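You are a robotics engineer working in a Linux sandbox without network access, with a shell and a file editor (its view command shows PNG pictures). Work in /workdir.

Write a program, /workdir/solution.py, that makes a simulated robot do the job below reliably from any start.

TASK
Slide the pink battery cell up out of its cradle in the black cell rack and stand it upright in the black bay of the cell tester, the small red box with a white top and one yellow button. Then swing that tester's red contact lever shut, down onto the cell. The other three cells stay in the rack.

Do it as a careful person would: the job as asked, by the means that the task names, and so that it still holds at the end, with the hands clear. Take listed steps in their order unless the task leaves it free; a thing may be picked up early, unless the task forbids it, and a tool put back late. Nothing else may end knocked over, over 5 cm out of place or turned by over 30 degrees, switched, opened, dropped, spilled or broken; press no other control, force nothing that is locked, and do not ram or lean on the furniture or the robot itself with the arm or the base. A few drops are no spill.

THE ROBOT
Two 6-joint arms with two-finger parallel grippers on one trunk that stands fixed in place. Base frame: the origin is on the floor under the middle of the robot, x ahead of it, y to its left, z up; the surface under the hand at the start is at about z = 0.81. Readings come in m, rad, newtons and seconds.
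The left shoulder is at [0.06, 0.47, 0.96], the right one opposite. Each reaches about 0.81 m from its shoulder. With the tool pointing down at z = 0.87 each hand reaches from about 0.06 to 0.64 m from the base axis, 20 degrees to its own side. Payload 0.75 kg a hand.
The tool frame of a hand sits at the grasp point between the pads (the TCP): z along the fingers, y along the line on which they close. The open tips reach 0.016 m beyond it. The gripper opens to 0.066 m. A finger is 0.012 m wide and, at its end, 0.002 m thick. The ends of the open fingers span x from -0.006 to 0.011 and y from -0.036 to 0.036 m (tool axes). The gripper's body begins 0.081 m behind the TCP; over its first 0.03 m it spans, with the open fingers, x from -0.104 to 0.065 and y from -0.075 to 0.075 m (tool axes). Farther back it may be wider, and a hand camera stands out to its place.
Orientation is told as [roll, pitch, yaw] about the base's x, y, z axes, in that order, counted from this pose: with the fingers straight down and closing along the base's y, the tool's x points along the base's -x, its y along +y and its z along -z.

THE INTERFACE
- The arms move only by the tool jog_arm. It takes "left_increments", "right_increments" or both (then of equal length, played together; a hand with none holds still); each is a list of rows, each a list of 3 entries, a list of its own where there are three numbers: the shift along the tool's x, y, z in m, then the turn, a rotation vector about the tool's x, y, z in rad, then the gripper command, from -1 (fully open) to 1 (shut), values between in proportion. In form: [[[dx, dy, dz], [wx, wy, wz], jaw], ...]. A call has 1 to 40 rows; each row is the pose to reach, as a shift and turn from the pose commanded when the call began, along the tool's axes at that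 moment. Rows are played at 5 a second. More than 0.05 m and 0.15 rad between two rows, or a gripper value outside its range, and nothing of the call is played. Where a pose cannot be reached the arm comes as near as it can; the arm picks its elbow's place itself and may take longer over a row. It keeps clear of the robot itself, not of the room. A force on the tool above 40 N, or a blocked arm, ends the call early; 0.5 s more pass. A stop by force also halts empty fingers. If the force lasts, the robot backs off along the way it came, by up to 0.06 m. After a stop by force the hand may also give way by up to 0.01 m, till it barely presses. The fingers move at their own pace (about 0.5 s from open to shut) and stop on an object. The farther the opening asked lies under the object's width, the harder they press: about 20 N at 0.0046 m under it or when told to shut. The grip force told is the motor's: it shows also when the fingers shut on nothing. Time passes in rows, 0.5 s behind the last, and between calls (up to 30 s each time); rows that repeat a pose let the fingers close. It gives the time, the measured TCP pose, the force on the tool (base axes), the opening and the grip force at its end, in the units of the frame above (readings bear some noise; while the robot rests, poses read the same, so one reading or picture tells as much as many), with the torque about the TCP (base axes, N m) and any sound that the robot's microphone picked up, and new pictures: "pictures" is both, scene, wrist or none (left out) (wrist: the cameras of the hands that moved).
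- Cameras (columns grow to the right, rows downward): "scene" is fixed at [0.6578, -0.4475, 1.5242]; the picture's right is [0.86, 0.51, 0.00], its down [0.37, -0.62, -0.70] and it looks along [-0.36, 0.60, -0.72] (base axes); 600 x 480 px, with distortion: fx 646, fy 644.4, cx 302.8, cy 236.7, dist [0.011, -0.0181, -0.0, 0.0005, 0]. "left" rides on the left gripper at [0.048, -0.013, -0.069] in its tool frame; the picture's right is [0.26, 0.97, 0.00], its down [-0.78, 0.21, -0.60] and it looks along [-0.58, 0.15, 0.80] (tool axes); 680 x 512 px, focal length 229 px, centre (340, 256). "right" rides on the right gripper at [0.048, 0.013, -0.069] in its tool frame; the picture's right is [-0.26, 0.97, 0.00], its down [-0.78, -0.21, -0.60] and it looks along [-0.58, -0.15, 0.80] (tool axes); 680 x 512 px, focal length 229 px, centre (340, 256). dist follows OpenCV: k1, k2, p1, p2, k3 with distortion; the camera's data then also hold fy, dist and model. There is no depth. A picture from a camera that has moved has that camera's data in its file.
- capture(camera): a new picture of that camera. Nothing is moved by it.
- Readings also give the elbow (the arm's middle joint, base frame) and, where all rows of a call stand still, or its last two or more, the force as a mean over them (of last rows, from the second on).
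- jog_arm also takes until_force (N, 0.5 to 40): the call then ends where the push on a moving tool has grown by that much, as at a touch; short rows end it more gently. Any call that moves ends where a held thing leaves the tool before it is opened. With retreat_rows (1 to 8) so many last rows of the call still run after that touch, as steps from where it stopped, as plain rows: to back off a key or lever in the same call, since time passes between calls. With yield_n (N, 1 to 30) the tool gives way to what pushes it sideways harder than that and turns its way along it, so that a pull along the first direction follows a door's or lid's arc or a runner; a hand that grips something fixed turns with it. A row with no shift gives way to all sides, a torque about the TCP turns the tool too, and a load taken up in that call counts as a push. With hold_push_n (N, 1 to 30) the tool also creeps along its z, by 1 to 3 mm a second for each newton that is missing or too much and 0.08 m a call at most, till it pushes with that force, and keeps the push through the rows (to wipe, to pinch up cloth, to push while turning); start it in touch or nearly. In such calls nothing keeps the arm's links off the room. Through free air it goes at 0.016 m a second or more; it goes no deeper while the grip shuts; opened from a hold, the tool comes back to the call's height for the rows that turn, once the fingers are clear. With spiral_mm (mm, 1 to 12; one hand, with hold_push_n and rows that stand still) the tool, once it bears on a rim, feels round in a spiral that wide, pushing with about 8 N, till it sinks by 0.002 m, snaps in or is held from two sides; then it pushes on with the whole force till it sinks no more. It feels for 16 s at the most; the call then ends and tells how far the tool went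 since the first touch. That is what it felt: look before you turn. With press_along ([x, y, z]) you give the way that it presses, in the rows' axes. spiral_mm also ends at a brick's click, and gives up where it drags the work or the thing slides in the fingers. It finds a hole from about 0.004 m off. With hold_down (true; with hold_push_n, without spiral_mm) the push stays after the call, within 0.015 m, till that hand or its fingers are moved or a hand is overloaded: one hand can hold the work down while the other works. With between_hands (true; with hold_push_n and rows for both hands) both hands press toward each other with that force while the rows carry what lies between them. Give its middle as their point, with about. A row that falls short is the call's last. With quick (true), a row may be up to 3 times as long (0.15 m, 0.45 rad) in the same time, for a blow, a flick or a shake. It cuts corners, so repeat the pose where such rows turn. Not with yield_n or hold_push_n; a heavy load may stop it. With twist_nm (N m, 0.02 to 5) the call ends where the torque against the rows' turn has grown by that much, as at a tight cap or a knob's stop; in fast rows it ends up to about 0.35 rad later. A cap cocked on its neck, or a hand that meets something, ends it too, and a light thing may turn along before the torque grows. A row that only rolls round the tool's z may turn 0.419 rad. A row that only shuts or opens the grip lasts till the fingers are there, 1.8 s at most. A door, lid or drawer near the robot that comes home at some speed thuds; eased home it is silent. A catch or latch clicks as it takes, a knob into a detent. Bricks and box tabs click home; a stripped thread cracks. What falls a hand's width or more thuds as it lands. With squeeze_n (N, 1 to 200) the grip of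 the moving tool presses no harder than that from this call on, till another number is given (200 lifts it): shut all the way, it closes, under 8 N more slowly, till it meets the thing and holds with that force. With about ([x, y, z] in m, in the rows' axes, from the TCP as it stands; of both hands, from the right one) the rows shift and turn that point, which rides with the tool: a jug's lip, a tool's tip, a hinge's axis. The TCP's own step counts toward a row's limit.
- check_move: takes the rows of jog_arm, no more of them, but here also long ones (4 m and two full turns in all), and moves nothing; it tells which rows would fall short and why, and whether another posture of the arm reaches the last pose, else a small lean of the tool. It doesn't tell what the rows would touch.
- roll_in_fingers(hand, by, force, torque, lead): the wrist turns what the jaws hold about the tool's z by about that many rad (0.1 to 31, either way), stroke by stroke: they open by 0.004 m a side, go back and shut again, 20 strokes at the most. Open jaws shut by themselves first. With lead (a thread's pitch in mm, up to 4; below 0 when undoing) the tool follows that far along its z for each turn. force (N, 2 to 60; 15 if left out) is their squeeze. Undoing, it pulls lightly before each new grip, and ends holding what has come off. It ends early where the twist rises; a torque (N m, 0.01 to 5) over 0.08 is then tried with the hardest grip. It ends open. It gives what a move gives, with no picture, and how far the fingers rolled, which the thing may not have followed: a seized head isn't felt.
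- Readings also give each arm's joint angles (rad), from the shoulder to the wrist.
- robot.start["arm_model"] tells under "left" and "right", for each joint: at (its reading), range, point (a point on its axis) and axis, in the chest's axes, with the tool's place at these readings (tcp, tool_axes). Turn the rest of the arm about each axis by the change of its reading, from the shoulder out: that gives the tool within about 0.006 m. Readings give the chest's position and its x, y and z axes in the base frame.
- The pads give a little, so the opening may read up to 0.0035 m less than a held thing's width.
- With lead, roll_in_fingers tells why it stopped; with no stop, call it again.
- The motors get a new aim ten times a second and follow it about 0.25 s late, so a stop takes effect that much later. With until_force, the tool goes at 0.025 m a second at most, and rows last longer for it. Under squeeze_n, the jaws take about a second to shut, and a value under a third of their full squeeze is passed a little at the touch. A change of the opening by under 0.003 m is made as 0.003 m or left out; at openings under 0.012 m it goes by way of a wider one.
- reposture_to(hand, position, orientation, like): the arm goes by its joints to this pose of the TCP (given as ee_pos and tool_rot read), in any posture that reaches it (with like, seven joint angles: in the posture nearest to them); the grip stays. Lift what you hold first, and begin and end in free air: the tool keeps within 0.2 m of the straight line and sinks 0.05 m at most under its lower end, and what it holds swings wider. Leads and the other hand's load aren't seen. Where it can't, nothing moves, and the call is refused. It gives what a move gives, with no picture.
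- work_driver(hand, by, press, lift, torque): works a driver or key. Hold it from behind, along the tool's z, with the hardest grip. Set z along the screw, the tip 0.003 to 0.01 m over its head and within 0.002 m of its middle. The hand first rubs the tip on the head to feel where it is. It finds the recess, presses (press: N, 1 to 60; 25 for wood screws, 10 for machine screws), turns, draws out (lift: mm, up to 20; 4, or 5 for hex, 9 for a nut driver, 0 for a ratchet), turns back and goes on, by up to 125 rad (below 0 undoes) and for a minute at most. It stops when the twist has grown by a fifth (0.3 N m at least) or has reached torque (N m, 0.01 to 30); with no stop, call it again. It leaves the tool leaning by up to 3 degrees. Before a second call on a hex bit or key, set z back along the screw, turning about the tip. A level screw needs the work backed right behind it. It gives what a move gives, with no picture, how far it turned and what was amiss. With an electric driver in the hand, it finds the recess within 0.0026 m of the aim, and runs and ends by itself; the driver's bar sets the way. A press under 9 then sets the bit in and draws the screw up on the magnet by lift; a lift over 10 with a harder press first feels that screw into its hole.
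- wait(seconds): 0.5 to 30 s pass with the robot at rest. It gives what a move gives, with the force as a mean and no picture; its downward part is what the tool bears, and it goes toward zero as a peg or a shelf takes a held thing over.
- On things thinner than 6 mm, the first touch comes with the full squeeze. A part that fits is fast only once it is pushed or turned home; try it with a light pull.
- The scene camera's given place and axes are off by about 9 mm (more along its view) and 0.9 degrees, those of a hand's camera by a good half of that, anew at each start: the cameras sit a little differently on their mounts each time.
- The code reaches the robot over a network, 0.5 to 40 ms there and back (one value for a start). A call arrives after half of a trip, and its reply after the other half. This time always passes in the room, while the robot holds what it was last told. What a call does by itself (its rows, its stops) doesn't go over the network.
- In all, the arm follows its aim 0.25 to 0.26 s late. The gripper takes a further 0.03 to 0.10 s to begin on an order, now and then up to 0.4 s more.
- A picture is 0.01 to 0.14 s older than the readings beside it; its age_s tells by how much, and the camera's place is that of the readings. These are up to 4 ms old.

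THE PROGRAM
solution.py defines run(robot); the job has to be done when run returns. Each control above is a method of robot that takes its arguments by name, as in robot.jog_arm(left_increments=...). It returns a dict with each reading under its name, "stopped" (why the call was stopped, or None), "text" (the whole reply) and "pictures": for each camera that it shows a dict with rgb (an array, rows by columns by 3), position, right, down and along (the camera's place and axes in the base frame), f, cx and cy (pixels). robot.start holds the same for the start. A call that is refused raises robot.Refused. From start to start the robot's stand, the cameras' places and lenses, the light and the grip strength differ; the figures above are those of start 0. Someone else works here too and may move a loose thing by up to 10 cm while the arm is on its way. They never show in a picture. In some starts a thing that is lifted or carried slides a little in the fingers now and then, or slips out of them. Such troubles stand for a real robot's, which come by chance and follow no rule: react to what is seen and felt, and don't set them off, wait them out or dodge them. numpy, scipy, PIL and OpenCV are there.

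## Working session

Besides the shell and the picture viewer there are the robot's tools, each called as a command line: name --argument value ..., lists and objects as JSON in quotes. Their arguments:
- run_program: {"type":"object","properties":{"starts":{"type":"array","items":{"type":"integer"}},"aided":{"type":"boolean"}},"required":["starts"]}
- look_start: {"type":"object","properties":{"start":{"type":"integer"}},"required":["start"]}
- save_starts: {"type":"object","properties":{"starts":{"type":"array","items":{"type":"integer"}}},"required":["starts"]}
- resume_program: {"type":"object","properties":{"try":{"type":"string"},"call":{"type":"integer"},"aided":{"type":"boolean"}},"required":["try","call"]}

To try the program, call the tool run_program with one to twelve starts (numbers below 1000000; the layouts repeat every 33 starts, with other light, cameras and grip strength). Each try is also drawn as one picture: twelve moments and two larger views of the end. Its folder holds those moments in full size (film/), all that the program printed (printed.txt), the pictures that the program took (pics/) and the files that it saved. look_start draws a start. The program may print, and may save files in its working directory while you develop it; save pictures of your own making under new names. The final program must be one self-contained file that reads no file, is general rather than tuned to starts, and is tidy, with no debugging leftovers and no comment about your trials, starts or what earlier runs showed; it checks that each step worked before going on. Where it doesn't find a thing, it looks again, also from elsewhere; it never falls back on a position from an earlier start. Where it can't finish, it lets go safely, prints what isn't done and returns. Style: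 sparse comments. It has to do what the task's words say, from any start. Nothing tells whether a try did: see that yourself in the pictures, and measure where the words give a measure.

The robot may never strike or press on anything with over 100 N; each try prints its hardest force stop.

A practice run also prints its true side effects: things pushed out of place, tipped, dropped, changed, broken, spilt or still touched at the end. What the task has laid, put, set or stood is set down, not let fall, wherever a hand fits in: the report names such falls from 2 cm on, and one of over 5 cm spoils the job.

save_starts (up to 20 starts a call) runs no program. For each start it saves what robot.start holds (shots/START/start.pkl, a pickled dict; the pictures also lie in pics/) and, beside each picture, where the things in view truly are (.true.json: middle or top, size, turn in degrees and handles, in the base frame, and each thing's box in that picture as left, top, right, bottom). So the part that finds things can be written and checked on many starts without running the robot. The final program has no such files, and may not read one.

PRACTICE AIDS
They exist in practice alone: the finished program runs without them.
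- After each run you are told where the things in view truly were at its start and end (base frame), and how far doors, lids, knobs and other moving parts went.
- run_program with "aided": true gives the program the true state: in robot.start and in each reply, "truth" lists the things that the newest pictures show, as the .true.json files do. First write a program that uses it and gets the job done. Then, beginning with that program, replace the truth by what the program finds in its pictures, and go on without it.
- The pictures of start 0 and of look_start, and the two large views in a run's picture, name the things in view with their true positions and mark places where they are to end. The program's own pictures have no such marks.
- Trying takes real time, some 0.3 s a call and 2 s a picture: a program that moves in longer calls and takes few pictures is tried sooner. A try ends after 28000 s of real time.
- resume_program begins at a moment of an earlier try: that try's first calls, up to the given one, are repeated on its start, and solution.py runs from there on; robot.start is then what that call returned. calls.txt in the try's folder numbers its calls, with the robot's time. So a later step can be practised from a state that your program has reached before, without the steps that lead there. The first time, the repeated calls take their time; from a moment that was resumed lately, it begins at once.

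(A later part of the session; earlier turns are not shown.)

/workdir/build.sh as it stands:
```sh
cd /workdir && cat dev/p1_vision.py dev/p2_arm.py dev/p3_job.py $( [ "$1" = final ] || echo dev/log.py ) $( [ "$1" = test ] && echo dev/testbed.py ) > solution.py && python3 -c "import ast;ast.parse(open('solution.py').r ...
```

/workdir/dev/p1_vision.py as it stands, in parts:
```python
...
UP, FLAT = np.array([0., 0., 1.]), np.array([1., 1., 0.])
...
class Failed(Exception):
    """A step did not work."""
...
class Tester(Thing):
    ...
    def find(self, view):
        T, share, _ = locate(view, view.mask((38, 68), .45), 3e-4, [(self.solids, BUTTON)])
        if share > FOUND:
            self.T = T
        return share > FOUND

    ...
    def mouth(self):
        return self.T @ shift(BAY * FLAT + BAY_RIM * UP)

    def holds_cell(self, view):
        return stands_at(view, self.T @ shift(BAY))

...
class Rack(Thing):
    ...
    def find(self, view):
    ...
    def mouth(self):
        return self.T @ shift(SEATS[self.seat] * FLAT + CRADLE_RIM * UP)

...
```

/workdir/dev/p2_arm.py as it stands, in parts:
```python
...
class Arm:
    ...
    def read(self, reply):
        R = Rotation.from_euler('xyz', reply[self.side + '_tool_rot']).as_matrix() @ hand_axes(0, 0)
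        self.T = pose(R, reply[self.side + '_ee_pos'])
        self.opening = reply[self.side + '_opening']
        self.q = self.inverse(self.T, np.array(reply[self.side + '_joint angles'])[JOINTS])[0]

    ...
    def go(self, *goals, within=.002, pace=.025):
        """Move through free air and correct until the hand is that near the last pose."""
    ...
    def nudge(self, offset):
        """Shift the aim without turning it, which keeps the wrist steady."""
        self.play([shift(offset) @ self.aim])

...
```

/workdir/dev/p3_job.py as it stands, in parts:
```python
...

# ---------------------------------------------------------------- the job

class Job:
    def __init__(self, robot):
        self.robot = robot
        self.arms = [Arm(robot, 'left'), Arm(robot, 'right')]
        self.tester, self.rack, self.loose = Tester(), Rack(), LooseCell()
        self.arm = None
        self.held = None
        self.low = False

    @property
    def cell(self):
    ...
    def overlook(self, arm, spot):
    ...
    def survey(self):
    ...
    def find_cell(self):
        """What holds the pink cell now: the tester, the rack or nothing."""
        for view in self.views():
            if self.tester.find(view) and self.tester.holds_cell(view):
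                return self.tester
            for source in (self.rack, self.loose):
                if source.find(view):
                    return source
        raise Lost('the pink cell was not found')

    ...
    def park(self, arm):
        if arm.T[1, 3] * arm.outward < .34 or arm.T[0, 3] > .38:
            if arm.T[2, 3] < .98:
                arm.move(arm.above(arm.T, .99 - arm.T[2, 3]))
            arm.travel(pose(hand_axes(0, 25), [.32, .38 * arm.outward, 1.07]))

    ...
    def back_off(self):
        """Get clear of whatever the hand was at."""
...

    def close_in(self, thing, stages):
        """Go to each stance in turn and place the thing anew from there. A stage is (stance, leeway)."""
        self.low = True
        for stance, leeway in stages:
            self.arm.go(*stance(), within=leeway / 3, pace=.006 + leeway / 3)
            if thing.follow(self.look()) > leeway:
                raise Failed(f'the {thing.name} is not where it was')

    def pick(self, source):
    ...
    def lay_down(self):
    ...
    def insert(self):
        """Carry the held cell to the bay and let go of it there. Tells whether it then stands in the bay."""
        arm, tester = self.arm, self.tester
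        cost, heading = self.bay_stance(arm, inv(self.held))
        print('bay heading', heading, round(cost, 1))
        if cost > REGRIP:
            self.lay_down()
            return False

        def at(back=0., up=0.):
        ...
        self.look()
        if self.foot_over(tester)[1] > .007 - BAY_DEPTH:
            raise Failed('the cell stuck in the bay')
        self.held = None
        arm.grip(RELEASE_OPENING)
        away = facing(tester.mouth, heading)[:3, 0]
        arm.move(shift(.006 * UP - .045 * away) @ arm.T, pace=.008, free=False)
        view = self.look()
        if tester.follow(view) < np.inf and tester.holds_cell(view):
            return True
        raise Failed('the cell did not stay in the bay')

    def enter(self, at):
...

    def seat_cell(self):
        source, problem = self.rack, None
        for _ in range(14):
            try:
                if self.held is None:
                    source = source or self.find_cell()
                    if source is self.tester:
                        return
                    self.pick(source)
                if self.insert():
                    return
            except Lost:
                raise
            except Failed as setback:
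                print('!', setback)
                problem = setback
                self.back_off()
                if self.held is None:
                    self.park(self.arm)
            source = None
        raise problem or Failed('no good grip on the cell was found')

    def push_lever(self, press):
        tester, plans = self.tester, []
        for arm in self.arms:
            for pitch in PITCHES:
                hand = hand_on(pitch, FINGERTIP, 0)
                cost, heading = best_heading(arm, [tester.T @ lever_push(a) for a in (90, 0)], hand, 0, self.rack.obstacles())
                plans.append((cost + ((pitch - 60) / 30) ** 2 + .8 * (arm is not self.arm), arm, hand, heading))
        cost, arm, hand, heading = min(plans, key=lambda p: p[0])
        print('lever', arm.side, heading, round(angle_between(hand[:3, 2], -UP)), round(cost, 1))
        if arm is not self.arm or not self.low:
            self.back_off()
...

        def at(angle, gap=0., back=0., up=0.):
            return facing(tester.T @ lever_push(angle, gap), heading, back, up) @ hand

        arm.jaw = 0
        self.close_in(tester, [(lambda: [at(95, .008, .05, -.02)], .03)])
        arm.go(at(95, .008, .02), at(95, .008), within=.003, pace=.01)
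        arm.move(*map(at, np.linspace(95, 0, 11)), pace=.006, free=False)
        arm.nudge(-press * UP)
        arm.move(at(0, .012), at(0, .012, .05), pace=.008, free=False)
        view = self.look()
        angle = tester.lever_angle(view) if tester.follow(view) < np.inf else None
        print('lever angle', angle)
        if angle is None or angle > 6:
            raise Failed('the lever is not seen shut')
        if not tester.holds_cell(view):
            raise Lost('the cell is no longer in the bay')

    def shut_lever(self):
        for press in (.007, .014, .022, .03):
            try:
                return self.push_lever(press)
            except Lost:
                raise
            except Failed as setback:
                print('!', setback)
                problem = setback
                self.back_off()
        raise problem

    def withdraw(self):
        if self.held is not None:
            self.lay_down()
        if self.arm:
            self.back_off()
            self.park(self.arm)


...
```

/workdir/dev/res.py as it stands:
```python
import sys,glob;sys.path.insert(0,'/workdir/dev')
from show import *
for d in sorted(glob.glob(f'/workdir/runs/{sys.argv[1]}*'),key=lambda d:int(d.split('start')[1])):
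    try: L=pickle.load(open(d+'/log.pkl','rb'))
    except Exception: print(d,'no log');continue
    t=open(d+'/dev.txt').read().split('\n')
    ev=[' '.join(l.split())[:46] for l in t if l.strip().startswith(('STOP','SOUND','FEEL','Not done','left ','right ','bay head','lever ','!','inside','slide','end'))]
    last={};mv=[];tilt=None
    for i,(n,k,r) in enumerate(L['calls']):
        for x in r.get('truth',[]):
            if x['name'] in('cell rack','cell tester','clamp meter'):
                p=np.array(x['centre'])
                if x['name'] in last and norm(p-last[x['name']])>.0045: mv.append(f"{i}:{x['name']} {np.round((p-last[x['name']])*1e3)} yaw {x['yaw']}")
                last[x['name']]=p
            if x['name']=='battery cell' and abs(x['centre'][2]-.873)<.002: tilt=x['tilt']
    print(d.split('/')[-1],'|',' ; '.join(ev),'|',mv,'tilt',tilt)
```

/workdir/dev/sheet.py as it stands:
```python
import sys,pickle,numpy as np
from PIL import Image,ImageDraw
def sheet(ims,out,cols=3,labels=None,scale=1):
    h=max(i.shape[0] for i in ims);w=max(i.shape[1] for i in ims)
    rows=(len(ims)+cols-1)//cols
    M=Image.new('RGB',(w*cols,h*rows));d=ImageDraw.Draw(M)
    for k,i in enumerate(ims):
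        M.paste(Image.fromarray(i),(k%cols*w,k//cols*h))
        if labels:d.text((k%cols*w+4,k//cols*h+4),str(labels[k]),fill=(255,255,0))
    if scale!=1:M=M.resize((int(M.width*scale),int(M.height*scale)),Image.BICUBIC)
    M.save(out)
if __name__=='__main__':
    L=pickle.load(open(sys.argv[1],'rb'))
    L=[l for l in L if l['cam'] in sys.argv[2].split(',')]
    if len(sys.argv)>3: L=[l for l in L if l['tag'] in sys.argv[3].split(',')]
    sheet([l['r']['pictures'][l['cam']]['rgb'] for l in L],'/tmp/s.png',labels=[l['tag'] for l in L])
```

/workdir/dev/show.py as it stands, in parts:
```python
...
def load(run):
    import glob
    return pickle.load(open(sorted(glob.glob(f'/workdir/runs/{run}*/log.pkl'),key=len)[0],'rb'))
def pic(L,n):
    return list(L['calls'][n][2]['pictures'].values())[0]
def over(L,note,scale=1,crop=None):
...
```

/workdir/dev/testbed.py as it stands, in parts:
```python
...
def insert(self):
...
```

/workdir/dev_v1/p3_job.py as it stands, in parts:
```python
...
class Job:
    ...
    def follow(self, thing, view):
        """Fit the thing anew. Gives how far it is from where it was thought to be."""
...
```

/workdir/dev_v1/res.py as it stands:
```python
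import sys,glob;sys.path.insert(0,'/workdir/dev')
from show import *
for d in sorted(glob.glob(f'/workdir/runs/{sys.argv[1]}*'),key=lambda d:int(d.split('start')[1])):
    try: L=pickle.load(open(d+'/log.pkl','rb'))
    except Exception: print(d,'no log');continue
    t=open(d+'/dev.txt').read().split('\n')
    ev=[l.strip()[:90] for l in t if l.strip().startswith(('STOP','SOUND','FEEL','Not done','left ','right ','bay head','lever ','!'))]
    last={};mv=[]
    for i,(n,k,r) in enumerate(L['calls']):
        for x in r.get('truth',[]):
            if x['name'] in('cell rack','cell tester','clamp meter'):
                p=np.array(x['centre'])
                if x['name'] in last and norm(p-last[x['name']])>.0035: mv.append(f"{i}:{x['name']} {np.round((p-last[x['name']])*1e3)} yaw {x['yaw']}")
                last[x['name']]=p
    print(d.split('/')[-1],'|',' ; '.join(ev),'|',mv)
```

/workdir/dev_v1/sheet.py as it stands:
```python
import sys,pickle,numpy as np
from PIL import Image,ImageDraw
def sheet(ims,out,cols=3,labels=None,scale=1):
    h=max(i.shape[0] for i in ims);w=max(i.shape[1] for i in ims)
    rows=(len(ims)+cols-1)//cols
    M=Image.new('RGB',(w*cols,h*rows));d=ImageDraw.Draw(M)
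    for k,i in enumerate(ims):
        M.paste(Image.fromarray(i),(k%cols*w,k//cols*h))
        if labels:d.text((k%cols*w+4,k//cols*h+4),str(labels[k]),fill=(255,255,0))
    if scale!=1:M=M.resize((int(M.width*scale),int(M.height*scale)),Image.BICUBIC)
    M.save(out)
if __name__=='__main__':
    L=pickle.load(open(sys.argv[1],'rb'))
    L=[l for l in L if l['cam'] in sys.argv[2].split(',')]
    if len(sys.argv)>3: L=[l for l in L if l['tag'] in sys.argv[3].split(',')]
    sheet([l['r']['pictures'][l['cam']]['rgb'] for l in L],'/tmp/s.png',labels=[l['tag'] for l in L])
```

run_program --starts '[2,3,4,7,9,11]' --aided true

```text
start 2: the program ran to its end; ended at 231 s after 142 calls; force stops 0; side effects: none; picture: runs/017_start2/film.png
truly, at the start (base frame, m): battery cell middle [0.522, 0.13, 0.849], turned -90.0 degrees; cell tester bay top [0.535, -0.022, 0.841], turned -90.0 degrees; cell tester bay contact lever middle [0.535, 0.009, 0.93], turned to 95.0 degrees (shut 0.0, open 95.0); battery cell middle [0.522, 0.176, 0.849], turned -90.0 degrees; battery cell middle [0.522, 0.084, 0.849], turned -90.0 degrees; cell rack middle [0.55, 0.13, 0.823], turned -90.0 degrees; battery cell middle [0.578, 0.176, 0.849], turned -90.0 degrees; cell tester test button middle [0.54, -0.082, 0.843], slid to -0.0 (shut 0.0, open 0.003); cell tester middle [0.57, -0.05, 0.862], turned -90.0 degrees; clamp meter middle [0.526, -0.317, 0.827], turned -168.0 degrees; second power console voltage knob middle [0.691, 0.27, 0.925], turned to -0.0 degrees (shut 0.0, open 228.0); second desk left drawer middle [0.482, 0.31, 0.691], slid to 0.0 (shut 0.0, open 0.32)
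truly, at the end (base frame, m): battery cell middle [0.538, -0.026, 0.873], turned 118.0 degrees; cell tester bay top [0.537, -0.024, 0.841], turned -90.0 degrees; cell tester bay contact lever middle [0.537, -0.017, 0.91], turned to 0.7 degrees (shut 0.0, open 95.0); clamp meter second range knob middle [0.525, -0.315, 0.854], turned to 0.0 degrees (shut 0.0, open 150.0); clamp meter middle [0.526, -0.317, 0.827], turned -168.0 degrees; second clamp meter jaw trigger middle [0.56, -0.361, 0.827], turned to -0.0 degrees (shut 0.0, open 28.0); battery cell middle [0.521, 0.177, 0.849], turned -90.0 degrees; second power console direct voltage knob middle [0.691, -0.34, 0.93], turned to 0.0 degrees (shut 0.0, open 240.0); battery cell middle [0.577, 0.176, 0.849], turned -90.0 degrees; second power console voltage knob middle [0.691, 0.27, 0.925], turned to -0.0 degrees (shut 0.0, open 228.0); battery cell middle [0.521, 0.085, 0.849], turned -90.0 degrees; second desk right drawer middle [0.482, -0.29, 0.691], slid to 0.0 (shut 0.0, open 0.32); cell rack middle [0.549, 0.13, 0.823], turned -90.0 degrees; second power console direct current switch middle [0.695, -0.24, 0.91], turned to -7.0 degrees (shut -7.0, open 7.0); cell tester test button middle [0.542, -0.084, 0.843], slid to -0.0 (shut 0.0, open 0.003); second logic module first input switch middle [0.734, 0.382, 1.23], turned to -7.0 degrees (shut -7.0, open 7.0)
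truly, parts that move: cell tester bay contact lever turns from 0 (shut) to 95 (open) degrees: 95 at the start, 0.7 to 95 on the way, 0.7 at the end; cell tester test button slides from 0 (shut) to 3 (open) mm: -0 at the start, -0 to -0 on the way, -0 at the end; second power console voltage knob turns from 0 (shut) to 228 (open) degrees: -0 at the start, -0 to -0 on the way, -0 at the end; second desk left drawer slides from 0 (shut) to 320 (open) mm: 0 at the start, 0 to 0 on the way, 0 at the end; second clamp meter jaw trigger turns from 0 (shut) to 28 (open) degrees: -0 at the start, -0 to -0 on the way, -0 at the end; second power console direct voltage knob turns from 0 (shut) to 240 (open) degrees: 0 at the start, 0 to 0 on the way, 0 at the end; second desk right drawer slides from 0 (shut) to 320 (open) mm: 0 at the start, 0 to 0 on the way, 0 at the end; second power console direct current switch turns from -7 (shut) to 7 (open) degrees: -7 at the start, -7 to -7 on the way, -7 at the end
! test drop
 ! the left arm: stopped in row 7 (left hand): the held thing left the tool; the commanded pose is now the measured one
 ! the left arm: stopped in row 7 (left hand): the held thing left the tool; the commanded pose is now the measured one
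 Done: the pink cell stands in the bay and the lever is shut.

start 3: the program ran to its end; ended at 137 s after 80 calls; force stops 0; side effects: none; picture: runs/017_start3/film.png
truly, at the start (base frame, m): battery cell middle [0.522, 0.08, 0.849], turned -90.0 degrees; cell tester bay top [0.535, -0.072, 0.841], turned -90.0 degrees; cell tester bay contact lever middle [0.535, -0.041, 0.93], turned to 95.0 degrees (shut 0.0, open 95.0); battery cell middle [0.522, 0.126, 0.849], turned -90.0 degrees; battery cell middle [0.522, 0.034, 0.849], turned -90.0 degrees; battery cell middle [0.578, 0.126, 0.849], turned -90.0 degrees; cell rack middle [0.55, 0.08, 0.823], turned -90.0 degrees; cell tester test button middle [0.54, -0.132, 0.843], slid to -0.0 (shut 0.0, open 0.003); second power console voltage knob middle [0.691, 0.22, 0.925], turned to -0.0 degrees (shut 0.0, open 228.0); second desk left drawer middle [0.482, 0.26, 0.691], slid to 0.0 (shut 0.0, open 0.32); cell tester middle [0.57, -0.1, 0.862], turned -90.0 degrees; clamp meter second range knob middle [0.525, -0.365, 0.854], turned to 0.0 degrees (shut 0.0, open 150.0); clamp meter middle [0.526, -0.367, 0.827], turned -168.0 degrees
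truly, at the end (base frame, m): battery cell middle [0.535, -0.072, 0.873], turned 86.0 degrees; cell tester bay top [0.535, -0.072, 0.841], turned -90.0 degrees; cell tester bay contact lever middle [0.535, -0.065, 0.91], turned to 0.7 degrees (shut 0.0, open 95.0); clamp meter second range knob middle [0.525, -0.365, 0.854], turned to 0.0 degrees (shut 0.0, open 150.0); clamp meter middle [0.526, -0.367, 0.827], turned -168.0 degrees; second clamp meter jaw trigger middle [0.56, -0.411, 0.827], turned to -0.0 degrees (shut 0.0, open 28.0); battery cell middle [0.522, 0.124, 0.849], turned -90.0 degrees; second power console direct voltage knob middle [0.691, -0.39, 0.93], turned to 0.0 degrees (shut 0.0, open 240.0); cell tester test button middle [0.54, -0.132, 0.843], slid to -0.0 (shut 0.0, open 0.003); second power console start button middle [0.695, 0.412, 0.89], slid to -0.0 (shut 0.0, open 0.003); second desk right drawer middle [0.482, -0.34, 0.691], slid to 0.0 (shut 0.0, open 0.32); second power console stop button middle [0.695, 0.47, 0.89], slid to -0.0 (shut 0.0, open 0.003); battery cell middle [0.578, 0.125, 0.849], turned -90.0 degrees; second desk left drawer middle [0.482, 0.26, 0.691], slid to 0.0 (shut 0.0, open 0.32); second power console voltage knob middle [0.691, 0.22, 0.925], turned to -0.0 degrees (shut 0.0, open 228.0)
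truly, parts that move: cell tester bay contact lever turns from 0 (shut) to 95 (open) degrees: 95 at the start, 0.6 to 95 on the way, 0.7 at the end; cell tester test button slides from 0 (shut) to 3 (open) mm: -0 at the start, -0 to -0 on the way, -0 at the end; second power console voltage knob turns from 0 (shut) to 228 (open) degrees: -0 at the start, -0 to -0 on the way, -0 at the end; second desk left drawer slides from 0 (shut) to 320 (open) mm: 0 at the start, 0 to 0 on the way, 0 at the end; clamp meter second range knob turns from 0 (shut) to 150 (open) degrees: 0 at the start, 0 to 0 on the way, 0 at the end; second power console start button slides from 0 (shut) to 3 (open) mm: -0 at the start, -0 to -0 on the way, -0 at the end; second power console stop button slides from 0 (shut) to 3 (open) mm: -0 at the start, -0 to -0 on the way, -0 at the end; second power console direct current switch turns from -7 (shut) to 7 (open) degrees: -7 at the start, -7 to -7 on the way, -7 at the end
! test drop
 ! the top of the cell was not made out
 Done: the pink cell stands in the bay and the lever is shut.

start 4: the program ran to its end; ended at 109 s after 66 calls; force stops 0; side effects: none; picture: runs/017_start4/film.png
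truly, at the start (base frame, m): battery cell middle [0.522, 0.18, 0.849], turned -90.0 degrees; cell tester bay top [0.535, 0.028, 0.841], turned -90.0 degrees; cell tester bay contact lever middle [0.535, 0.059, 0.93], turned to 95.0 degrees (shut 0.0, open 95.0); battery cell middle [0.522, 0.226, 0.849], turned -90.0 degrees; battery cell middle [0.522, 0.134, 0.849], turned -90.0 degrees; battery cell middle [0.578, 0.226, 0.849], turned -90.0 degrees; cell rack middle [0.55, 0.18, 0.823], turned -90.0 degrees; cell tester test button middle [0.54, -0.032, 0.843], slid to -0.0 (shut 0.0, open 0.003); second power console voltage knob middle [0.691, 0.32, 0.925], turned to -0.0 degrees (shut 0.0, open 228.0); cell tester middle [0.57, 0.0, 0.862], turned -90.0 degrees; clamp meter second range knob middle [0.525, -0.265, 0.854], turned to 0.0 degrees (shut 0.0, open 150.0); clamp meter middle [0.526, -0.267, 0.827], turned -168.0 degrees; second desk left drawer middle [0.482, 0.36, 0.691], slid to 0.0 (shut 0.0, open 0.32)
truly, at the end (base frame, m): battery cell middle [0.535, 0.025, 0.873], turned 88.0 degrees; cell tester bay top [0.534, 0.026, 0.841], turned -89.0 degrees; cell tester bay contact lever middle [0.534, 0.033, 0.911], turned to 0.9 degrees (shut 0.0, open 95.0); clamp meter second range knob middle [0.525, -0.265, 0.854], turned to 0.0 degrees (shut 0.0, open 150.0); battery cell middle [0.523, 0.226, 0.849], turned -90.0 degrees; clamp meter middle [0.526, -0.267, 0.827], turned -168.0 degrees; second clamp meter jaw trigger middle [0.56, -0.311, 0.827], turned to -0.0 degrees (shut 0.0, open 28.0); battery cell middle [0.579, 0.226, 0.849], turned -90.0 degrees; battery cell middle [0.523, 0.134, 0.849], turned -90.0 degrees; cell rack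 middle [0.551, 0.18, 0.823], turned -90.0 degrees; second power console voltage knob middle [0.691, 0.32, 0.925], turned to -0.0 degrees (shut 0.0, open 228.0); second power console direct voltage knob middle [0.691, -0.29, 0.93], turned to 0.0 degrees (shut 0.0, open 240.0); second desk right drawer middle [0.482, -0.24, 0.691], slid to 0.0 (shut 0.0, open 0.32)
truly, parts that move: cell tester bay contact lever turns from 0 (shut) to 95 (open) degrees: 95 at the start, 0.7 to 95 on the way, 0.9 at the end; cell tester test button slides from 0 (shut) to 3 (open) mm: -0 at the start, -0 to -0 on the way, -0 at the end; second power console voltage knob turns from 0 (shut) to 228 (open) degrees: -0 at the start, -0 to -0 on the way, -0 at the end; clamp meter second range knob turns from 0 (shut) to 150 (open) degrees: 0 at the start, 0 to 0 on the way, 0 at the end; second desk left drawer slides from 0 (shut) to 320 (open) mm: 0 at the start, 0 to 0 on the way, 0 at the end; second clamp meter jaw trigger turns from 0 (shut) to 28 (open) degrees: -0 at the start, -0 to -0 on the way, -0 at the end; second power console direct voltage knob turns from 0 (shut) to 240 (open) degrees: 0 at the start, 0 to 0 on the way, 0 at the end; second desk right drawer slides from 0 (shut) to 320 (open) mm: 0 at the start, 0 to 0 on the way, 0 at the end
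! test drop
 Done: the pink cell stands in the bay and the lever is shut.

start 7: the program crashed; ended at 39 s after 27 calls; force stops 0; side effects: none; picture: runs/017_start7/film.png
truly, at the start (base frame, m): battery cell middle [0.522, 0.18, 0.849], turned -90.0 degrees; cell tester bay top [0.535, 0.028, 0.841], turned -90.0 degrees; cell tester bay contact lever middle [0.535, 0.059, 0.93], turned to 95.0 degrees (shut 0.0, open 95.0); cell tester test button middle [0.54, -0.032, 0.843], slid to -0.0 (shut 0.0, open 0.003); clamp meter second range knob middle [0.525, -0.265, 0.854], turned to 0.0 degrees (shut 0.0, open 150.0); clamp meter middle [0.526, -0.267, 0.827], turned -168.0 degrees; cell tester middle [0.57, 0.0, 0.862], turned -90.0 degrees; battery cell middle [0.522, 0.226, 0.849], turned -90.0 degrees; battery cell middle [0.522, 0.134, 0.849], turned -90.0 degrees; second clamp meter jaw trigger middle [0.56, -0.311, 0.827], turned to -0.0 degrees (shut 0.0, open 28.0); battery cell middle [0.578, 0.226, 0.849], turned -90.0 degrees; second power console direct current switch middle [0.695, -0.19, 0.91], turned to -7.0 degrees (shut -7.0, open 7.0); cell rack middle [0.55, 0.18, 0.823], turned -90.0 degrees; second desk right drawer middle [0.482, -0.24, 0.691], slid to 0.0 (shut 0.0, open 0.32); second power console direct voltage knob middle [0.691, -0.29, 0.93], turned to 0.0 degrees (shut 0.0, open 240.0)
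truly, at the end (base frame, m): battery cell middle [0.507, 0.033, 0.87], turned -85.0 degrees; cell tester bay top [0.535, 0.028, 0.841], turned -90.0 degrees; cell tester bay contact lever middle [0.535, 0.059, 0.93], turned to 95.0 degrees (shut 0.0, open 95.0); cell tester test button middle [0.54, -0.032, 0.844], slid to -0.0 (shut 0.0, open 0.003); battery cell middle [0.522, 0.134, 0.849], turned -90.0 degrees; cell tester middle [0.57, 0.0, 0.862], turned -90.0 degrees; cell rack middle [0.55, 0.18, 0.823], turned -90.0 degrees; battery cell middle [0.522, 0.226, 0.849], turned -90.0 degrees; battery cell middle [0.578, 0.226, 0.849], turned -90.0 degrees; clamp meter second range knob middle [0.525, -0.265, 0.854], turned to 0.0 degrees (shut 0.0, open 150.0); clamp meter middle [0.526, -0.267, 0.827], turned -168.0 degrees; second power console direct current switch middle [0.695, -0.19, 0.91], turned to -7.0 degrees (shut -7.0, open 7.0); second clamp meter jaw trigger middle [0.56, -0.311, 0.827], turned to -0.0 degrees (shut 0.0, open 28.0); second power console voltage knob middle [0.691, 0.32, 0.925], turned to -0.0 degrees (shut 0.0, open 228.0); second desk right drawer middle [0.482, -0.24, 0.691], slid to 0.0 (shut 0.0, open 0.32); second power console direct voltage knob middle [0.691, -0.29, 0.93], turned to 0.0 degrees (shut 0.0, open 240.0)
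truly, parts that move: cell tester bay contact lever turns from 0 (shut) to 95 (open) degrees: 95 at the start, 95 to 95 on the way, 95 at the end; cell tester test button slides from 0 (shut) to 3 (open) mm: -0 at the start, -0 to -0 on the way, -0 at the end; clamp meter second range knob turns from 0 (shut) to 150 (open) degrees: 0 at the start, 0 to 0 on the way, 0 at the end; second clamp meter jaw trigger turns from 0 (shut) to 28 (open) degrees: -0 at the start, -0 to -0 on the way, -0 at the end; second power console direct current switch turns from -7 (shut) to 7 (open) degrees: -7 at the start, -7 to -7 on the way, -7 at the end; second desk right drawer slides from 0 (shut) to 320 (open) mm: 0 at the start, 0 to 0 on the way, 0 at the end; second power console direct voltage knob turns from 0 (shut) to 240 (open) degrees: 0 at the start, 0 to 0 on the way, 0 at the end; second power console voltage knob turns from 0 (shut) to 228 (open) degrees: -0 at the start, -0 to -0 on the way, -0 at the end
! test drop
 Not done: stand the pink cell in the bay and shut the lever (the left arm: stopped in row 6 (left hand): the held thing left the tool; the commanded pose is now the measured one).
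Traceback (most recent call last):
ValueError: not enough values to unpack (expected 2, got 0)

During handling of the above exception, another exception occurred:

Traceback (most recent call last):
  File "solution.py", line 1191, in run
    _run(TAP)
    ~~~~^^^^^
  File "solution.py", line 1142, in run
    job.withdraw()
    ~~~~~~~~~~~~^^
  File "solution.py", line 1124, in withdraw
    self.lay_down()
    ~~~~~~~~~~~~~^^
  File "solution.py", line 979, in lay_down
    arm.travel(arm.above(rest @ inv(self.held), CLEAR))
                                ~~~^^^^^^^^^^^
numpy.linalg.LinAlgError: 0-dimensional array given. Array must be at least two-dimensional

start 9: the program ran to its end; ended at 247 s after 154 calls; force stops 0; side effects: none; picture: runs/017_start9/film.png
truly, at the start (base frame, m): battery cell middle [0.522, 0.08, 0.849], turned -90.0 degrees; cell tester bay top [0.535, -0.072, 0.841], turned -90.0 degrees; cell tester bay contact lever middle [0.535, -0.041, 0.93], turned to 95.0 degrees (shut 0.0, open 95.0); cell tester test button middle [0.54, -0.132, 0.843], slid to -0.0 (shut 0.0, open 0.003); battery cell middle [0.522, 0.034, 0.849], turned -90.0 degrees; battery cell middle [0.522, 0.126, 0.849], turned -90.0 degrees; clamp meter second range knob middle [0.525, -0.365, 0.854], turned to 0.0 degrees (shut 0.0, open 150.0); cell tester middle [0.57, -0.1, 0.862], turned -90.0 degrees; cell rack middle [0.55, 0.08, 0.823], turned -90.0 degrees; clamp meter middle [0.526, -0.367, 0.827], turned -168.0 degrees; battery cell middle [0.578, 0.126, 0.849], turned -90.0 degrees; second clamp meter jaw trigger middle [0.56, -0.411, 0.827], turned to -0.0 degrees (shut 0.0, open 28.0); second power console direct current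 switch middle [0.695, -0.29, 0.91], turned to -7.0 degrees (shut -7.0, open 7.0)
truly, at the end (base frame, m): battery cell middle [0.545, -0.069, 0.873], turned -63.0 degrees; cell tester bay top [0.546, -0.07, 0.841], turned -93.0 degrees; cell tester bay contact lever middle [0.546, -0.062, 0.911], turned to 0.9 degrees (shut 0.0, open 95.0); clamp meter second range knob middle [0.525, -0.365, 0.854], turned to 0.0 degrees (shut 0.0, open 150.0); clamp meter middle [0.526, -0.367, 0.827], turned -168.0 degrees; second clamp meter jaw trigger middle [0.56, -0.411, 0.827], turned to -0.0 degrees (shut 0.0, open 28.0); battery cell middle [0.521, 0.122, 0.849], turned -89.0 degrees; second power console direct voltage knob middle [0.691, -0.39, 0.93], turned to 0.0 degrees (shut 0.0, open 240.0); cell tester test button middle [0.547, -0.13, 0.843], slid to -0.0 (shut 0.0, open 0.003); second power console direct current switch middle [0.695, -0.29, 0.91], turned to -7.0 degrees (shut -7.0, open 7.0); second power console start button middle [0.695, 0.412, 0.89], slid to -0.0 (shut 0.0, open 0.003); second desk right drawer middle [0.482, -0.34, 0.691], slid to 0.0 (shut 0.0, open 0.32); battery cell middle [0.577, 0.123, 0.849], turned -89.0 degrees; second power console stop button middle [0.695, 0.47, 0.89], slid to -0.0 (shut 0.0, open 0.003); second desk left drawer middle [0.482, 0.26, 0.691], slid to 0.0 (shut 0.0, open 0.32); second power console voltage knob middle [0.691, 0.22, 0.925], turned to -0.0 degrees (shut 0.0, open 228.0)
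truly, parts that move: cell tester bay contact lever turns from 0 (shut) to 95 (open) degrees: 95 at the start, 0.6 to 95 on the way, 0.9 at the end; cell tester test button slides from 0 (shut) to 3 (open) mm: -0 at the start, -0 to -0 on the way, -0 at the end; clamp meter second range knob turns from 0 (shut) to 150 (open) degrees: 0 at the start, 0 to 0 on the way, 0 at the end; second clamp meter jaw trigger turns from 0 (shut) to 28 (open) degrees: -0 at the start, -0 to -0 on the way, -0 at the end; second power console direct current switch turns from -7 (shut) to 7 (open) degrees: -7 at the start, -7 to -7 on the way, -7 at the end; second power console start button slides from 0 (shut) to 3 (open) mm: -0 at the start, -0 to -0 on the way, -0 at the end; second power console stop button slides from 0 (shut) to 3 (open) mm: -0 at the start, -0 to -0 on the way, -0 at the end; second desk left drawer slides from 0 (shut) to 320 (open) mm: 0 at the start, 0 to 0 on the way, 0 at the end
! the cell slid in the fingers
 ! the cell slid in the fingers
 ! test drop
 ! the cell tester is not where it was
 ! the cell did not enter the bay
 ! the cell tester is not where it was
 Done: the pink cell stands in the bay and the lever is shut.

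start 11: the program ran to its end; ended at 124 s after 76 calls; force stops 0; side effects: none; picture: runs/017_start11/film.png
truly, at the start (base frame, m): battery cell middle [0.522, 0.13, 0.849], turned -90.0 degrees; cell tester bay top [0.535, -0.022, 0.841], turned -90.0 degrees; cell tester bay contact lever middle [0.535, 0.009, 0.93], turned to 95.0 degrees (shut 0.0, open 95.0); cell tester test button middle [0.54, -0.082, 0.843], slid to -0.0 (shut 0.0, open 0.003); cell tester middle [0.57, -0.05, 0.862], turned -90.0 degrees; battery cell middle [0.522, 0.084, 0.849], turned -90.0 degrees; clamp meter second range knob middle [0.525, -0.315, 0.854], turned to 0.0 degrees (shut 0.0, open 150.0); clamp meter middle [0.526, -0.317, 0.827], turned -168.0 degrees; battery cell middle [0.522, 0.176, 0.849], turned -90.0 degrees; cell rack middle [0.55, 0.13, 0.823], turned -90.0 degrees; second clamp meter jaw trigger middle [0.56, -0.361, 0.827], turned to -0.0 degrees (shut 0.0, open 28.0); second power console emergency stop button middle [0.67, 0.585, 0.89], slid to 0.0 (shut 0.0, open 0.008); second power console direct current switch middle [0.695, -0.24, 0.91], turned to -7.0 degrees (shut -7.0, open 7.0); battery cell middle [0.578, 0.176, 0.849], turned -90.0 degrees; second desk right drawer middle [0.482, -0.29, 0.691], slid to 0.0 (shut 0.0, open 0.32); second power console direct voltage knob middle [0.691, -0.34, 0.93], turned to 0.0 degrees (shut 0.0, open 240.0)
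truly, at the end (base frame, m): battery cell middle [0.536, -0.022, 0.873], turned 93.0 degrees; cell tester bay top [0.535, -0.022, 0.841], turned -90.0 degrees; cell tester bay contact lever middle [0.535, -0.015, 0.91], turned to 0.7 degrees (shut 0.0, open 95.0); clamp meter second range knob middle [0.525, -0.315, 0.854], turned to 0.0 degrees (shut 0.0, open 150.0); clamp meter middle [0.526, -0.317, 0.827], turned -168.0 degrees; second clamp meter jaw trigger middle [0.56, -0.361, 0.827], turned to -0.0 degrees (shut 0.0, open 28.0); battery cell middle [0.522, 0.176, 0.849], turned -90.0 degrees; second power console direct voltage knob middle [0.691, -0.34, 0.93], turned to 0.0 degrees (shut 0.0, open 240.0); battery cell middle [0.578, 0.176, 0.849], turned -90.0 degrees; second power console voltage knob middle [0.691, 0.27, 0.925], turned to -0.0 degrees (shut 0.0, open 228.0); second desk right drawer middle [0.482, -0.29, 0.691], slid to 0.0 (shut 0.0, open 0.32); battery cell middle [0.522, 0.084, 0.849], turned -90.0 degrees; cell rack middle [0.55, 0.129, 0.823], turned -90.0 degrees; second desk left drawer middle [0.482, 0.31, 0.691], slid to 0.0 (shut 0.0, open 0.32); second power console start button middle [0.695, 0.462, 0.89], slid to -0.0 (shut 0.0, open 0.003); second power console direct current switch middle [0.695, -0.24, 0.91], turned to -7.0 degrees (shut -7.0, open 7.0)
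truly, parts that move: cell tester bay contact lever turns from 0 (shut) to 95 (open) degrees: 95 at the start, 0.6 to 95 on the way, 0.7 at the end; cell tester test button slides from 0 (shut) to 3 (open) mm: -0 at the start, -0 to -0 on the way, -0 at the end; clamp meter second range knob turns from 0 (shut) to 150 (open) degrees: 0 at the start, 0 to 0 on the way, 0 at the end; second clamp meter jaw trigger turns from 0 (shut) to 28 (open) degrees: -0 at the start, -0 to -0 on the way, -0 at the end; second power console emergency stop button slides from 0 (shut) to 8 (open) mm: 0 at the start, 0 to 0 on the way, 0 at the end; second power console direct current switch turns from -7 (shut) to 7 (open) degrees: -7 at the start, -7 to -7 on the way, -7 at the end; second desk right drawer slides from 0 (shut) to 320 (open) mm: 0 at the start, 0 to 0 on the way, 0 at the end; second power console direct voltage knob turns from 0 (shut) to 240 (open) degrees: 0 at the start, 0 to 0 on the way, 0 at the end
! test drop
 Done: the pink cell stands in the bay and the lever is shut.
```

```bash
cd /workdir && python dev/res.py 017 | sed 's/stopped in row//g;s/the held thing//g' | cut -c1-900; python - <<'EOF'
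import sys;sys.path.insert(0,'/workdir/dev')
from show import *
for s in (2,3,4,7,9,11):
    L=load(f'017_start{s}');out=[];last=None
    for i,(n,k,r) in enumerate(L['calls']):
        if n=='capture' and k['camera']=='scene':
            out+=[(i,x['centre'],x['tilt']) for x in r['truth'] if x['name']=='battery cell' and abs(x['centre'][2]-.849)+x['tilt']>.002]
    print(s,out)
L=load('017_start7')
for i in range(20,28):
    n,k,r=L['calls'][i];print(i,n[:3],r.get('time'),r.get('left_opening'),r.get('left_gripper_force'),r.get('stopped'))
EOF
```

```text
017_start2 | left 0 70 ; ! test drop ; end 34 69 0.82 0.81 ; end 37 54 0.9 0.55 ; left 0 70 ; STOP 50  7 (left hand): the held ; ! the left arm:  7 (left hand):  ; end 57 67 0.8 0.79 ; end 60 53 0.91 0.55 ; left 0 70 ; STOP 72  7 (left hand): the held ; ! the left arm:  7 (left hand):  ; end 79 65 0.78 0.81 ; end 82 54 0.91 0.56 ; left 0 70 ; bay heading -4 1.4 ; inside? [ 1.5 -1.8] -0.1 ; inside? [ 0.3 -0.8] -8.1 ; lever left -16 66 0.2 ; lever angle 2 | [] tilt 0
017_start3 | right 16 70 ; ! test drop ; end 30 89 0.63 0.36 ; ! the top of the cell was not made out ; end 34 83 0.82 0.47 ; end 37 56 0.83 0.73 ; right 0 70 ; bay heading 8 0.0 ; inside? [-0.1 -0.4] -9.0 ; lever right 8 62 0.0 ; lever angle 2 | [] tilt 0
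017_start4 | left 0 70 ; ! test drop ; end 26 57 0.82 0.81 ; left 0 70 ; bay heading 12 0.5 ; inside? [-0.9 -1. ] -7.7 ; lever left 0 62 0.0 ; lever angle 2 | [] tilt 0
017_start7 | left 0 70 ; ! test drop ; STOP 24  6 (left hand): the held ; Not done: stand the pink cell in the bay and s | [] tilt None
017_start9 | right 16 70 ; slide 16 -10.8 ; ! the cell slid in the fingers ; right 16 70 ; slide 36 -7.5 ; ! the cell slid in the fingers ; right 16 70 ; ! test drop ; bay heading 8 0.0 ; slide 65 -35.1 ; ! the cell tester is not where it was ; bay heading 8 0.0 ; inside? [0.4 0.9] 1.1 ; inside? [1. 0.9] 0.4 ; FEEL 95 uch: [0.0026, 0.0018, -0.0007] ; inside? [4.2 3. ] 0.7 ; inside? [3.8 0.9] -0.6 ; FEEL 110 ch: [-0.0017, -0.0021, 0.0003] ; inside? [ 1.3 -2.3] -0.8 ; ! the cell did not enter the bay ; bay heading 8 0.2 ; ! the cell tester is not where it was ; bay heading 8 0.1 ; inside? [-1.8 0.5] -11.2 ; lever right 8 62 0.0 ; lever angle 2 | ['118:cell tester [6. 1. 0.] yaw -92.0'] tilt 0
017_start11 | left 0 70 ; ! test drop ; end 30 56 0.82 0.8 ; left 0 70 ; bay heading 0 1.2 ; inside? [-0.3 0.6] -8.7 ; lever left -16 66 0.2 ; lever angle 2 | [] tilt 0
2 [(32, [0.331, 0.215, 0.819], 90), (55, [0.336, 0.22, 0.819], 90), (77, [0.329, 0.236, 0.819], 90)]
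3 [(28, [0.481, -0.075, 0.836], 124), (32, [0.481, -0.075, 0.836], 124)]
4 [(24, [0.475, 0.183, 0.821], 94)]
7 []
9 []
11 [(28, [0.467, 0.13, 0.819], 90)]
20 cap None None None None
21 jog 29.1 0.0168 22.3 None
22 jog 30.4 0.0208 0.1 None
23 jog 31.8 0.0166 22.2 None
24 jog 34.0 0.0 17.5 stopped in row 6 (left hand): the held thing left the tool; the commanded pose is now the measured one
25 jog 35.7 0.025 0.1 None
26 jog 38.1 0.025 0.0 None
27 jog 39.2 0.025 0.0 None
```

```bash
cd /workdir && grep -B9 "STOP 50" runs/017_start2/dev.txt | cut -c1-110; sed -n '/slide 65/,/^8[0-9] move/p' runs/017_start9/dev.txt | cut -c1-100 | head -24; python - <<'EOF'
import sys;sys.path.insert(0,'/workdir/dev')
from show import *
ims=[];lab=[]
for run,ns in (('017_start2',(47,69,92,96)),('017_start9',(65,68,70,72))):
    L=load(run)
    caps=[i for i,c in enumerate(L['calls']) if c[0]=='capture']
    for n in ns:
        n=min(caps,key=lambda c:abs(c-n))
        im=pic(L,n)['rgb'].copy()
        for nt in L['notes']:
            if nt['view'] and nt['view']['n']==n and 'solids' in nt:
                o=over(L,nt);m=(o==[0,255,0]).all(2);im[m]=o[m]
        ims.append(im[:340,190:530]);lab.append(f'{run[-1]} {n}')
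sheet(ims,'/tmp/s.png',cols=4,labels=lab)
EOF
```

```text
40 move l [329.3 209.4 893.4] err [ 2.4  1.5 -2. ] 0.6 deg F [-8.3, 10.3, 1.9] q 1.94 1.07
41 fit 1 0.83 [ 0.7 -5.5  3.1] [ 0.   1.2 -0.7]
42 move l [324.5 212.7 857.4] err [-1.6  1.3 -2.8] 0.6 deg F [2.1, -2.3, 6.8] q 2.00 0.98
43 fit 1 0.79 [ 1.  -0.7 -0.5] [-0.3  0.8  0.7]
44 move l [326.1 214.8 828.4] err [-1.7  1.8 -0.7] 0.3 deg F [0.1, -1.6, 5.2] q 2.03 0.91
45 move l [326.1 214.8 828.4] err [ 1.6 -2.7  0.2] 0.4 deg F [-6.0, 11.5, 2.1] q 2.01 0.91
46 move l [326.1 214.8 828.4] err [-0.4  0.7  1.3] 0.5 deg F [7.4, -13.3, -6.2] q 2.03 0.91
47 fit 1 0.74 [ 1.1 -0.5 -0. ] [ 0.3 -0.9 -0.5]
48 move l [326.1 215.5 825.4] err [-0.7 -0.5 -0.6] 0.6 deg F [-1.0, -3.0, 11.6] q 2.03 0.89
  STOP 50 stopped in row 7 (left hand): the held thing left the tool; the commanded pose is now the measured o
slide 65 -35.1
65 fit 1 0.64 [-9.3 -4.7  0.5] [-2.8  8.6 -0. ]
65 fit 13 0.94 [-3.4  0.5  1. ] [ 0.2  0.4 -0.1]
66 move r [464.1 -80.  949.7] err [-0.6 -0.5 -1.4] 0.2 deg F [2.9, 1.9, 5.2] q 1.82 0.93
67 fit 1 0.64 [ 0.1 -0.6 -1.1] [-1.2 -4.6  0. ]
67 fit 13 0.86 [-0.4 -5.5 -3.2] [-0.9  0.6 -0.8]
68 move r [531.  -74.7 943.7] err [ 0.   0.4 -0.7] 0.3 deg F [-10.7, -11.4, 2.6] q 1.59 0.73
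69 fit 1 0.84 [ 3.7 -0.9  0.1] [-1.4 -5.8  0. ]
69 fit 13 0.58 [-1.   1.2  2.1] [0.2 0.4 0.4]
! the cell tester is not where it was
70 move r [474.5 -83.4 991. ] err [-0.8 -0.7  1.7] 0.3 deg F [11.3, 12.6, -4.7] q 1.75 0.81
bay heading 8 0.0
71 move r [ 431.3  -88.7 1003.2] err [ 0.5 -1.   2.4] 0.3 deg F [-10.5, -14.5, -4.1] q 1.45 0.99
72 fit 1 0.76 [ 4.6 -0.4  1.4] [-0.4 -3.6 -0. ]
72 fit 13 0.96 [0.8 5.7 3.4] [ 0.8 -0.5  0.8]
73 move r [474.9 -80.4 949.3] err [-1.3 -0.7 -1.3] 0.4 deg F [2.3, 1.8, 4.4] q 1.73 0.70
74 fit 1 0.80 [-0.6  0.3  0.4] [ 0.2 -1.8  0. ]
74 fit 13 0.92 [-0.9 -3.7 -2.5] [-0.6  0.4 -0.4]
75 move r [537.5 -73.6 941.9] err [-0.5  0.5  0.1] 0.5 deg F [-11.8, -12.8, 2.0] q 1.50 0.60
76 fit 1 0.83 [ 1.3 -0.3  0.2] [-0.3 -1.6 -0. ]
76 fit 13 0.82 [0.1 0.5 1.1] [ 0.3 -0.1  0.2]
   foot [0.9 0.7] 5.9
   foot [1.2 0.3] 5.9
   foot [1.2 0.3] 5.9
```

View /tmp/s.png

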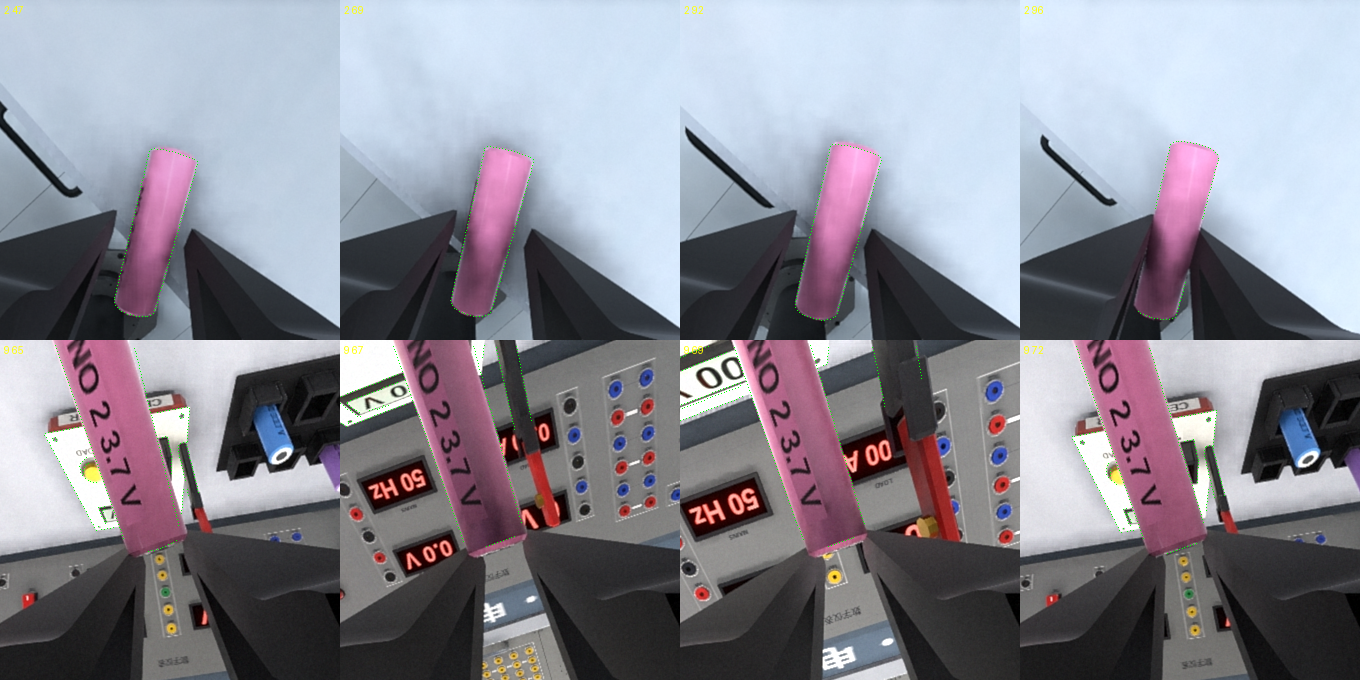

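```bash
cd /workdir && python - <<'EOF'
p='dev/p3_job.py';s=open(p).read()
s=s.replace('''# ---------------------------------------------------------------- the job
''','''# ---------------------------------------------------------------- the job

def persist(step, attempts):
    for attempt in range(attempts):
        try:
            return step(attempt)
        except Failed as setback:
            print('!', setback)
            if isinstance(setback, Lost) or attempt == attempts - 1:
                raise

''')
s=s.replace('''            if self.tester.find(view) and self.tester.holds_cell(view):
                return self.tester
''','''            if self.tester.find(view) and self.tester.holds_cell(view):
                view = self.overlook(self.arm, self.tester.mouth[:3, 3])
                if self.tester.find(view) and self.tester.holds_cell(view):
                    return self.tester
''')
s=s.replace('''    def close_in(self, thing''','''    def clear(self):
        if self.arm:
            self.back_off()
            if self.held is None:
                self.park(self.arm)

    def close_in(self, thing''')
s=s.replace('''        """Carry the held cell to the bay and let go of it there. Tells whether it then stands in the bay."""''','''        """Carry the held cell to the bay, set it down in there and let go."""''')
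s=s.replace('''            self.lay_down()
            return False
''','''            self.lay_down()
            raise Failed('no grip on the cell suits the bay')
''')
s=s.replace('''        if tester.follow(view) < np.inf and tester.holds_cell(view):
            return True
        raise Failed('the cell did not stay in the bay')
''','''        if np.isinf(tester.follow(view)) or not tester.holds_cell(view):
            raise Failed('the cell did not stay in the bay')
''')
i=s.index('    def seat_cell');j=s.index('    def push_lever')
s=s[:i]+'''    def seat_cell(self, attempt):
        if attempt:
            self.clear()
        if self.held is None:
            source = self.find_cell() if attempt else self.rack
            if source is self.tester:
                return
            self.pick(source)
        self.insert()

'''+s[j:]
s=s.replace('''    def push_lever(self, press):
        tester, plans = self.tester, []
''','''    def shut_lever(self, attempt):
        if attempt:
            self.back_off()
        tester, plans = self.tester, []
''')
s=s.replace("arm.nudge(-press * UP)","arm.nudge(-.007 * (attempt + 1) * UP)")
i=s.index('    def shut_lever(self):')
s=s[:i]+'''    def withdraw(self, attempt):
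        self.clear()
        if self.held is not None and not attempt:
            self.lay_down()
            self.clear()


def run(robot):
    job = Job(robot)
    left_to_do = 'stand the pink cell in the bay and shut the lever'
    try:
        job.survey()
        persist(job.seat_cell, 14)
        left_to_do = 'shut the lever'
        persist(job.shut_lever, 4)
        print('Done: the pink cell stands in the bay and the lever is shut.')
    except (Failed, robot.Refused) as problem:
        print(f'Not done: {left_to_do} ({problem}).')
    try:
        persist(job.withdraw, 3)
    except (Failed, robot.Refused) as problem:
        print(f'Not done: take the hand away ({problem}).')
'''
s=s.replace('''    def withdraw(self, attempt):
        self.clear()
        if self.held is not None and not attempt:
''','''    def withdraw(self, _attempt):
        self.clear()
        if self.held is not None:
''')
open(p,'w').write(s)
EOF
sh build.sh; sed -n '/def insert/,/def enter/p' dev/p3_job.py
```

```text
    def insert(self):
        """Carry the held cell to the bay, set it down in there and let go."""
        arm, tester = self.arm, self.tester
        cost, heading = self.bay_stance(arm, inv(self.held))
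        print('bay heading', heading, round(cost, 1))
        if cost > REGRIP:
            self.lay_down()
            raise Failed('no grip on the cell suits the bay')

        def at(back=0., up=0.):
            return facing(tester.mouth, heading, back, up) @ inv(self.held)

        if self.low:
            way = [self.cell @ shift([-.045, 0, .004]) @ inv(self.held)]
        else:
            way = []
            if np.isinf(tester.follow(self.overlook(arm, tester.mouth[:3, 3]))):
                tester.find(self.scene())
        self.close_in(tester, [(lambda: way + [at(.06, .012)], .035), (lambda: [at(.025, .012), at(0, .007)], .008)])
        self.enter(at)
        height = self.foot_over(tester)[1]
        arm.move(shift(-(BAY_DEPTH + height + .001) * tester.mouth[:3, 2]) @ arm.T, pace=.004, free=False)
        self.look()
        if self.foot_over(tester)[1] > .007 - BAY_DEPTH:
            raise Failed('the cell stuck in the bay')
        self.held = None
        arm.grip(RELEASE_OPENING)
        away = facing(tester.mouth, heading)[:3, 0]
        arm.move(shift(.006 * UP - .045 * away) @ arm.T, pace=.008, free=False)
        view = self.look()
        if np.isinf(tester.follow(view)) or not tester.holds_cell(view):
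            raise Failed('the cell did not stay in the bay')

    def enter(self, at):
```

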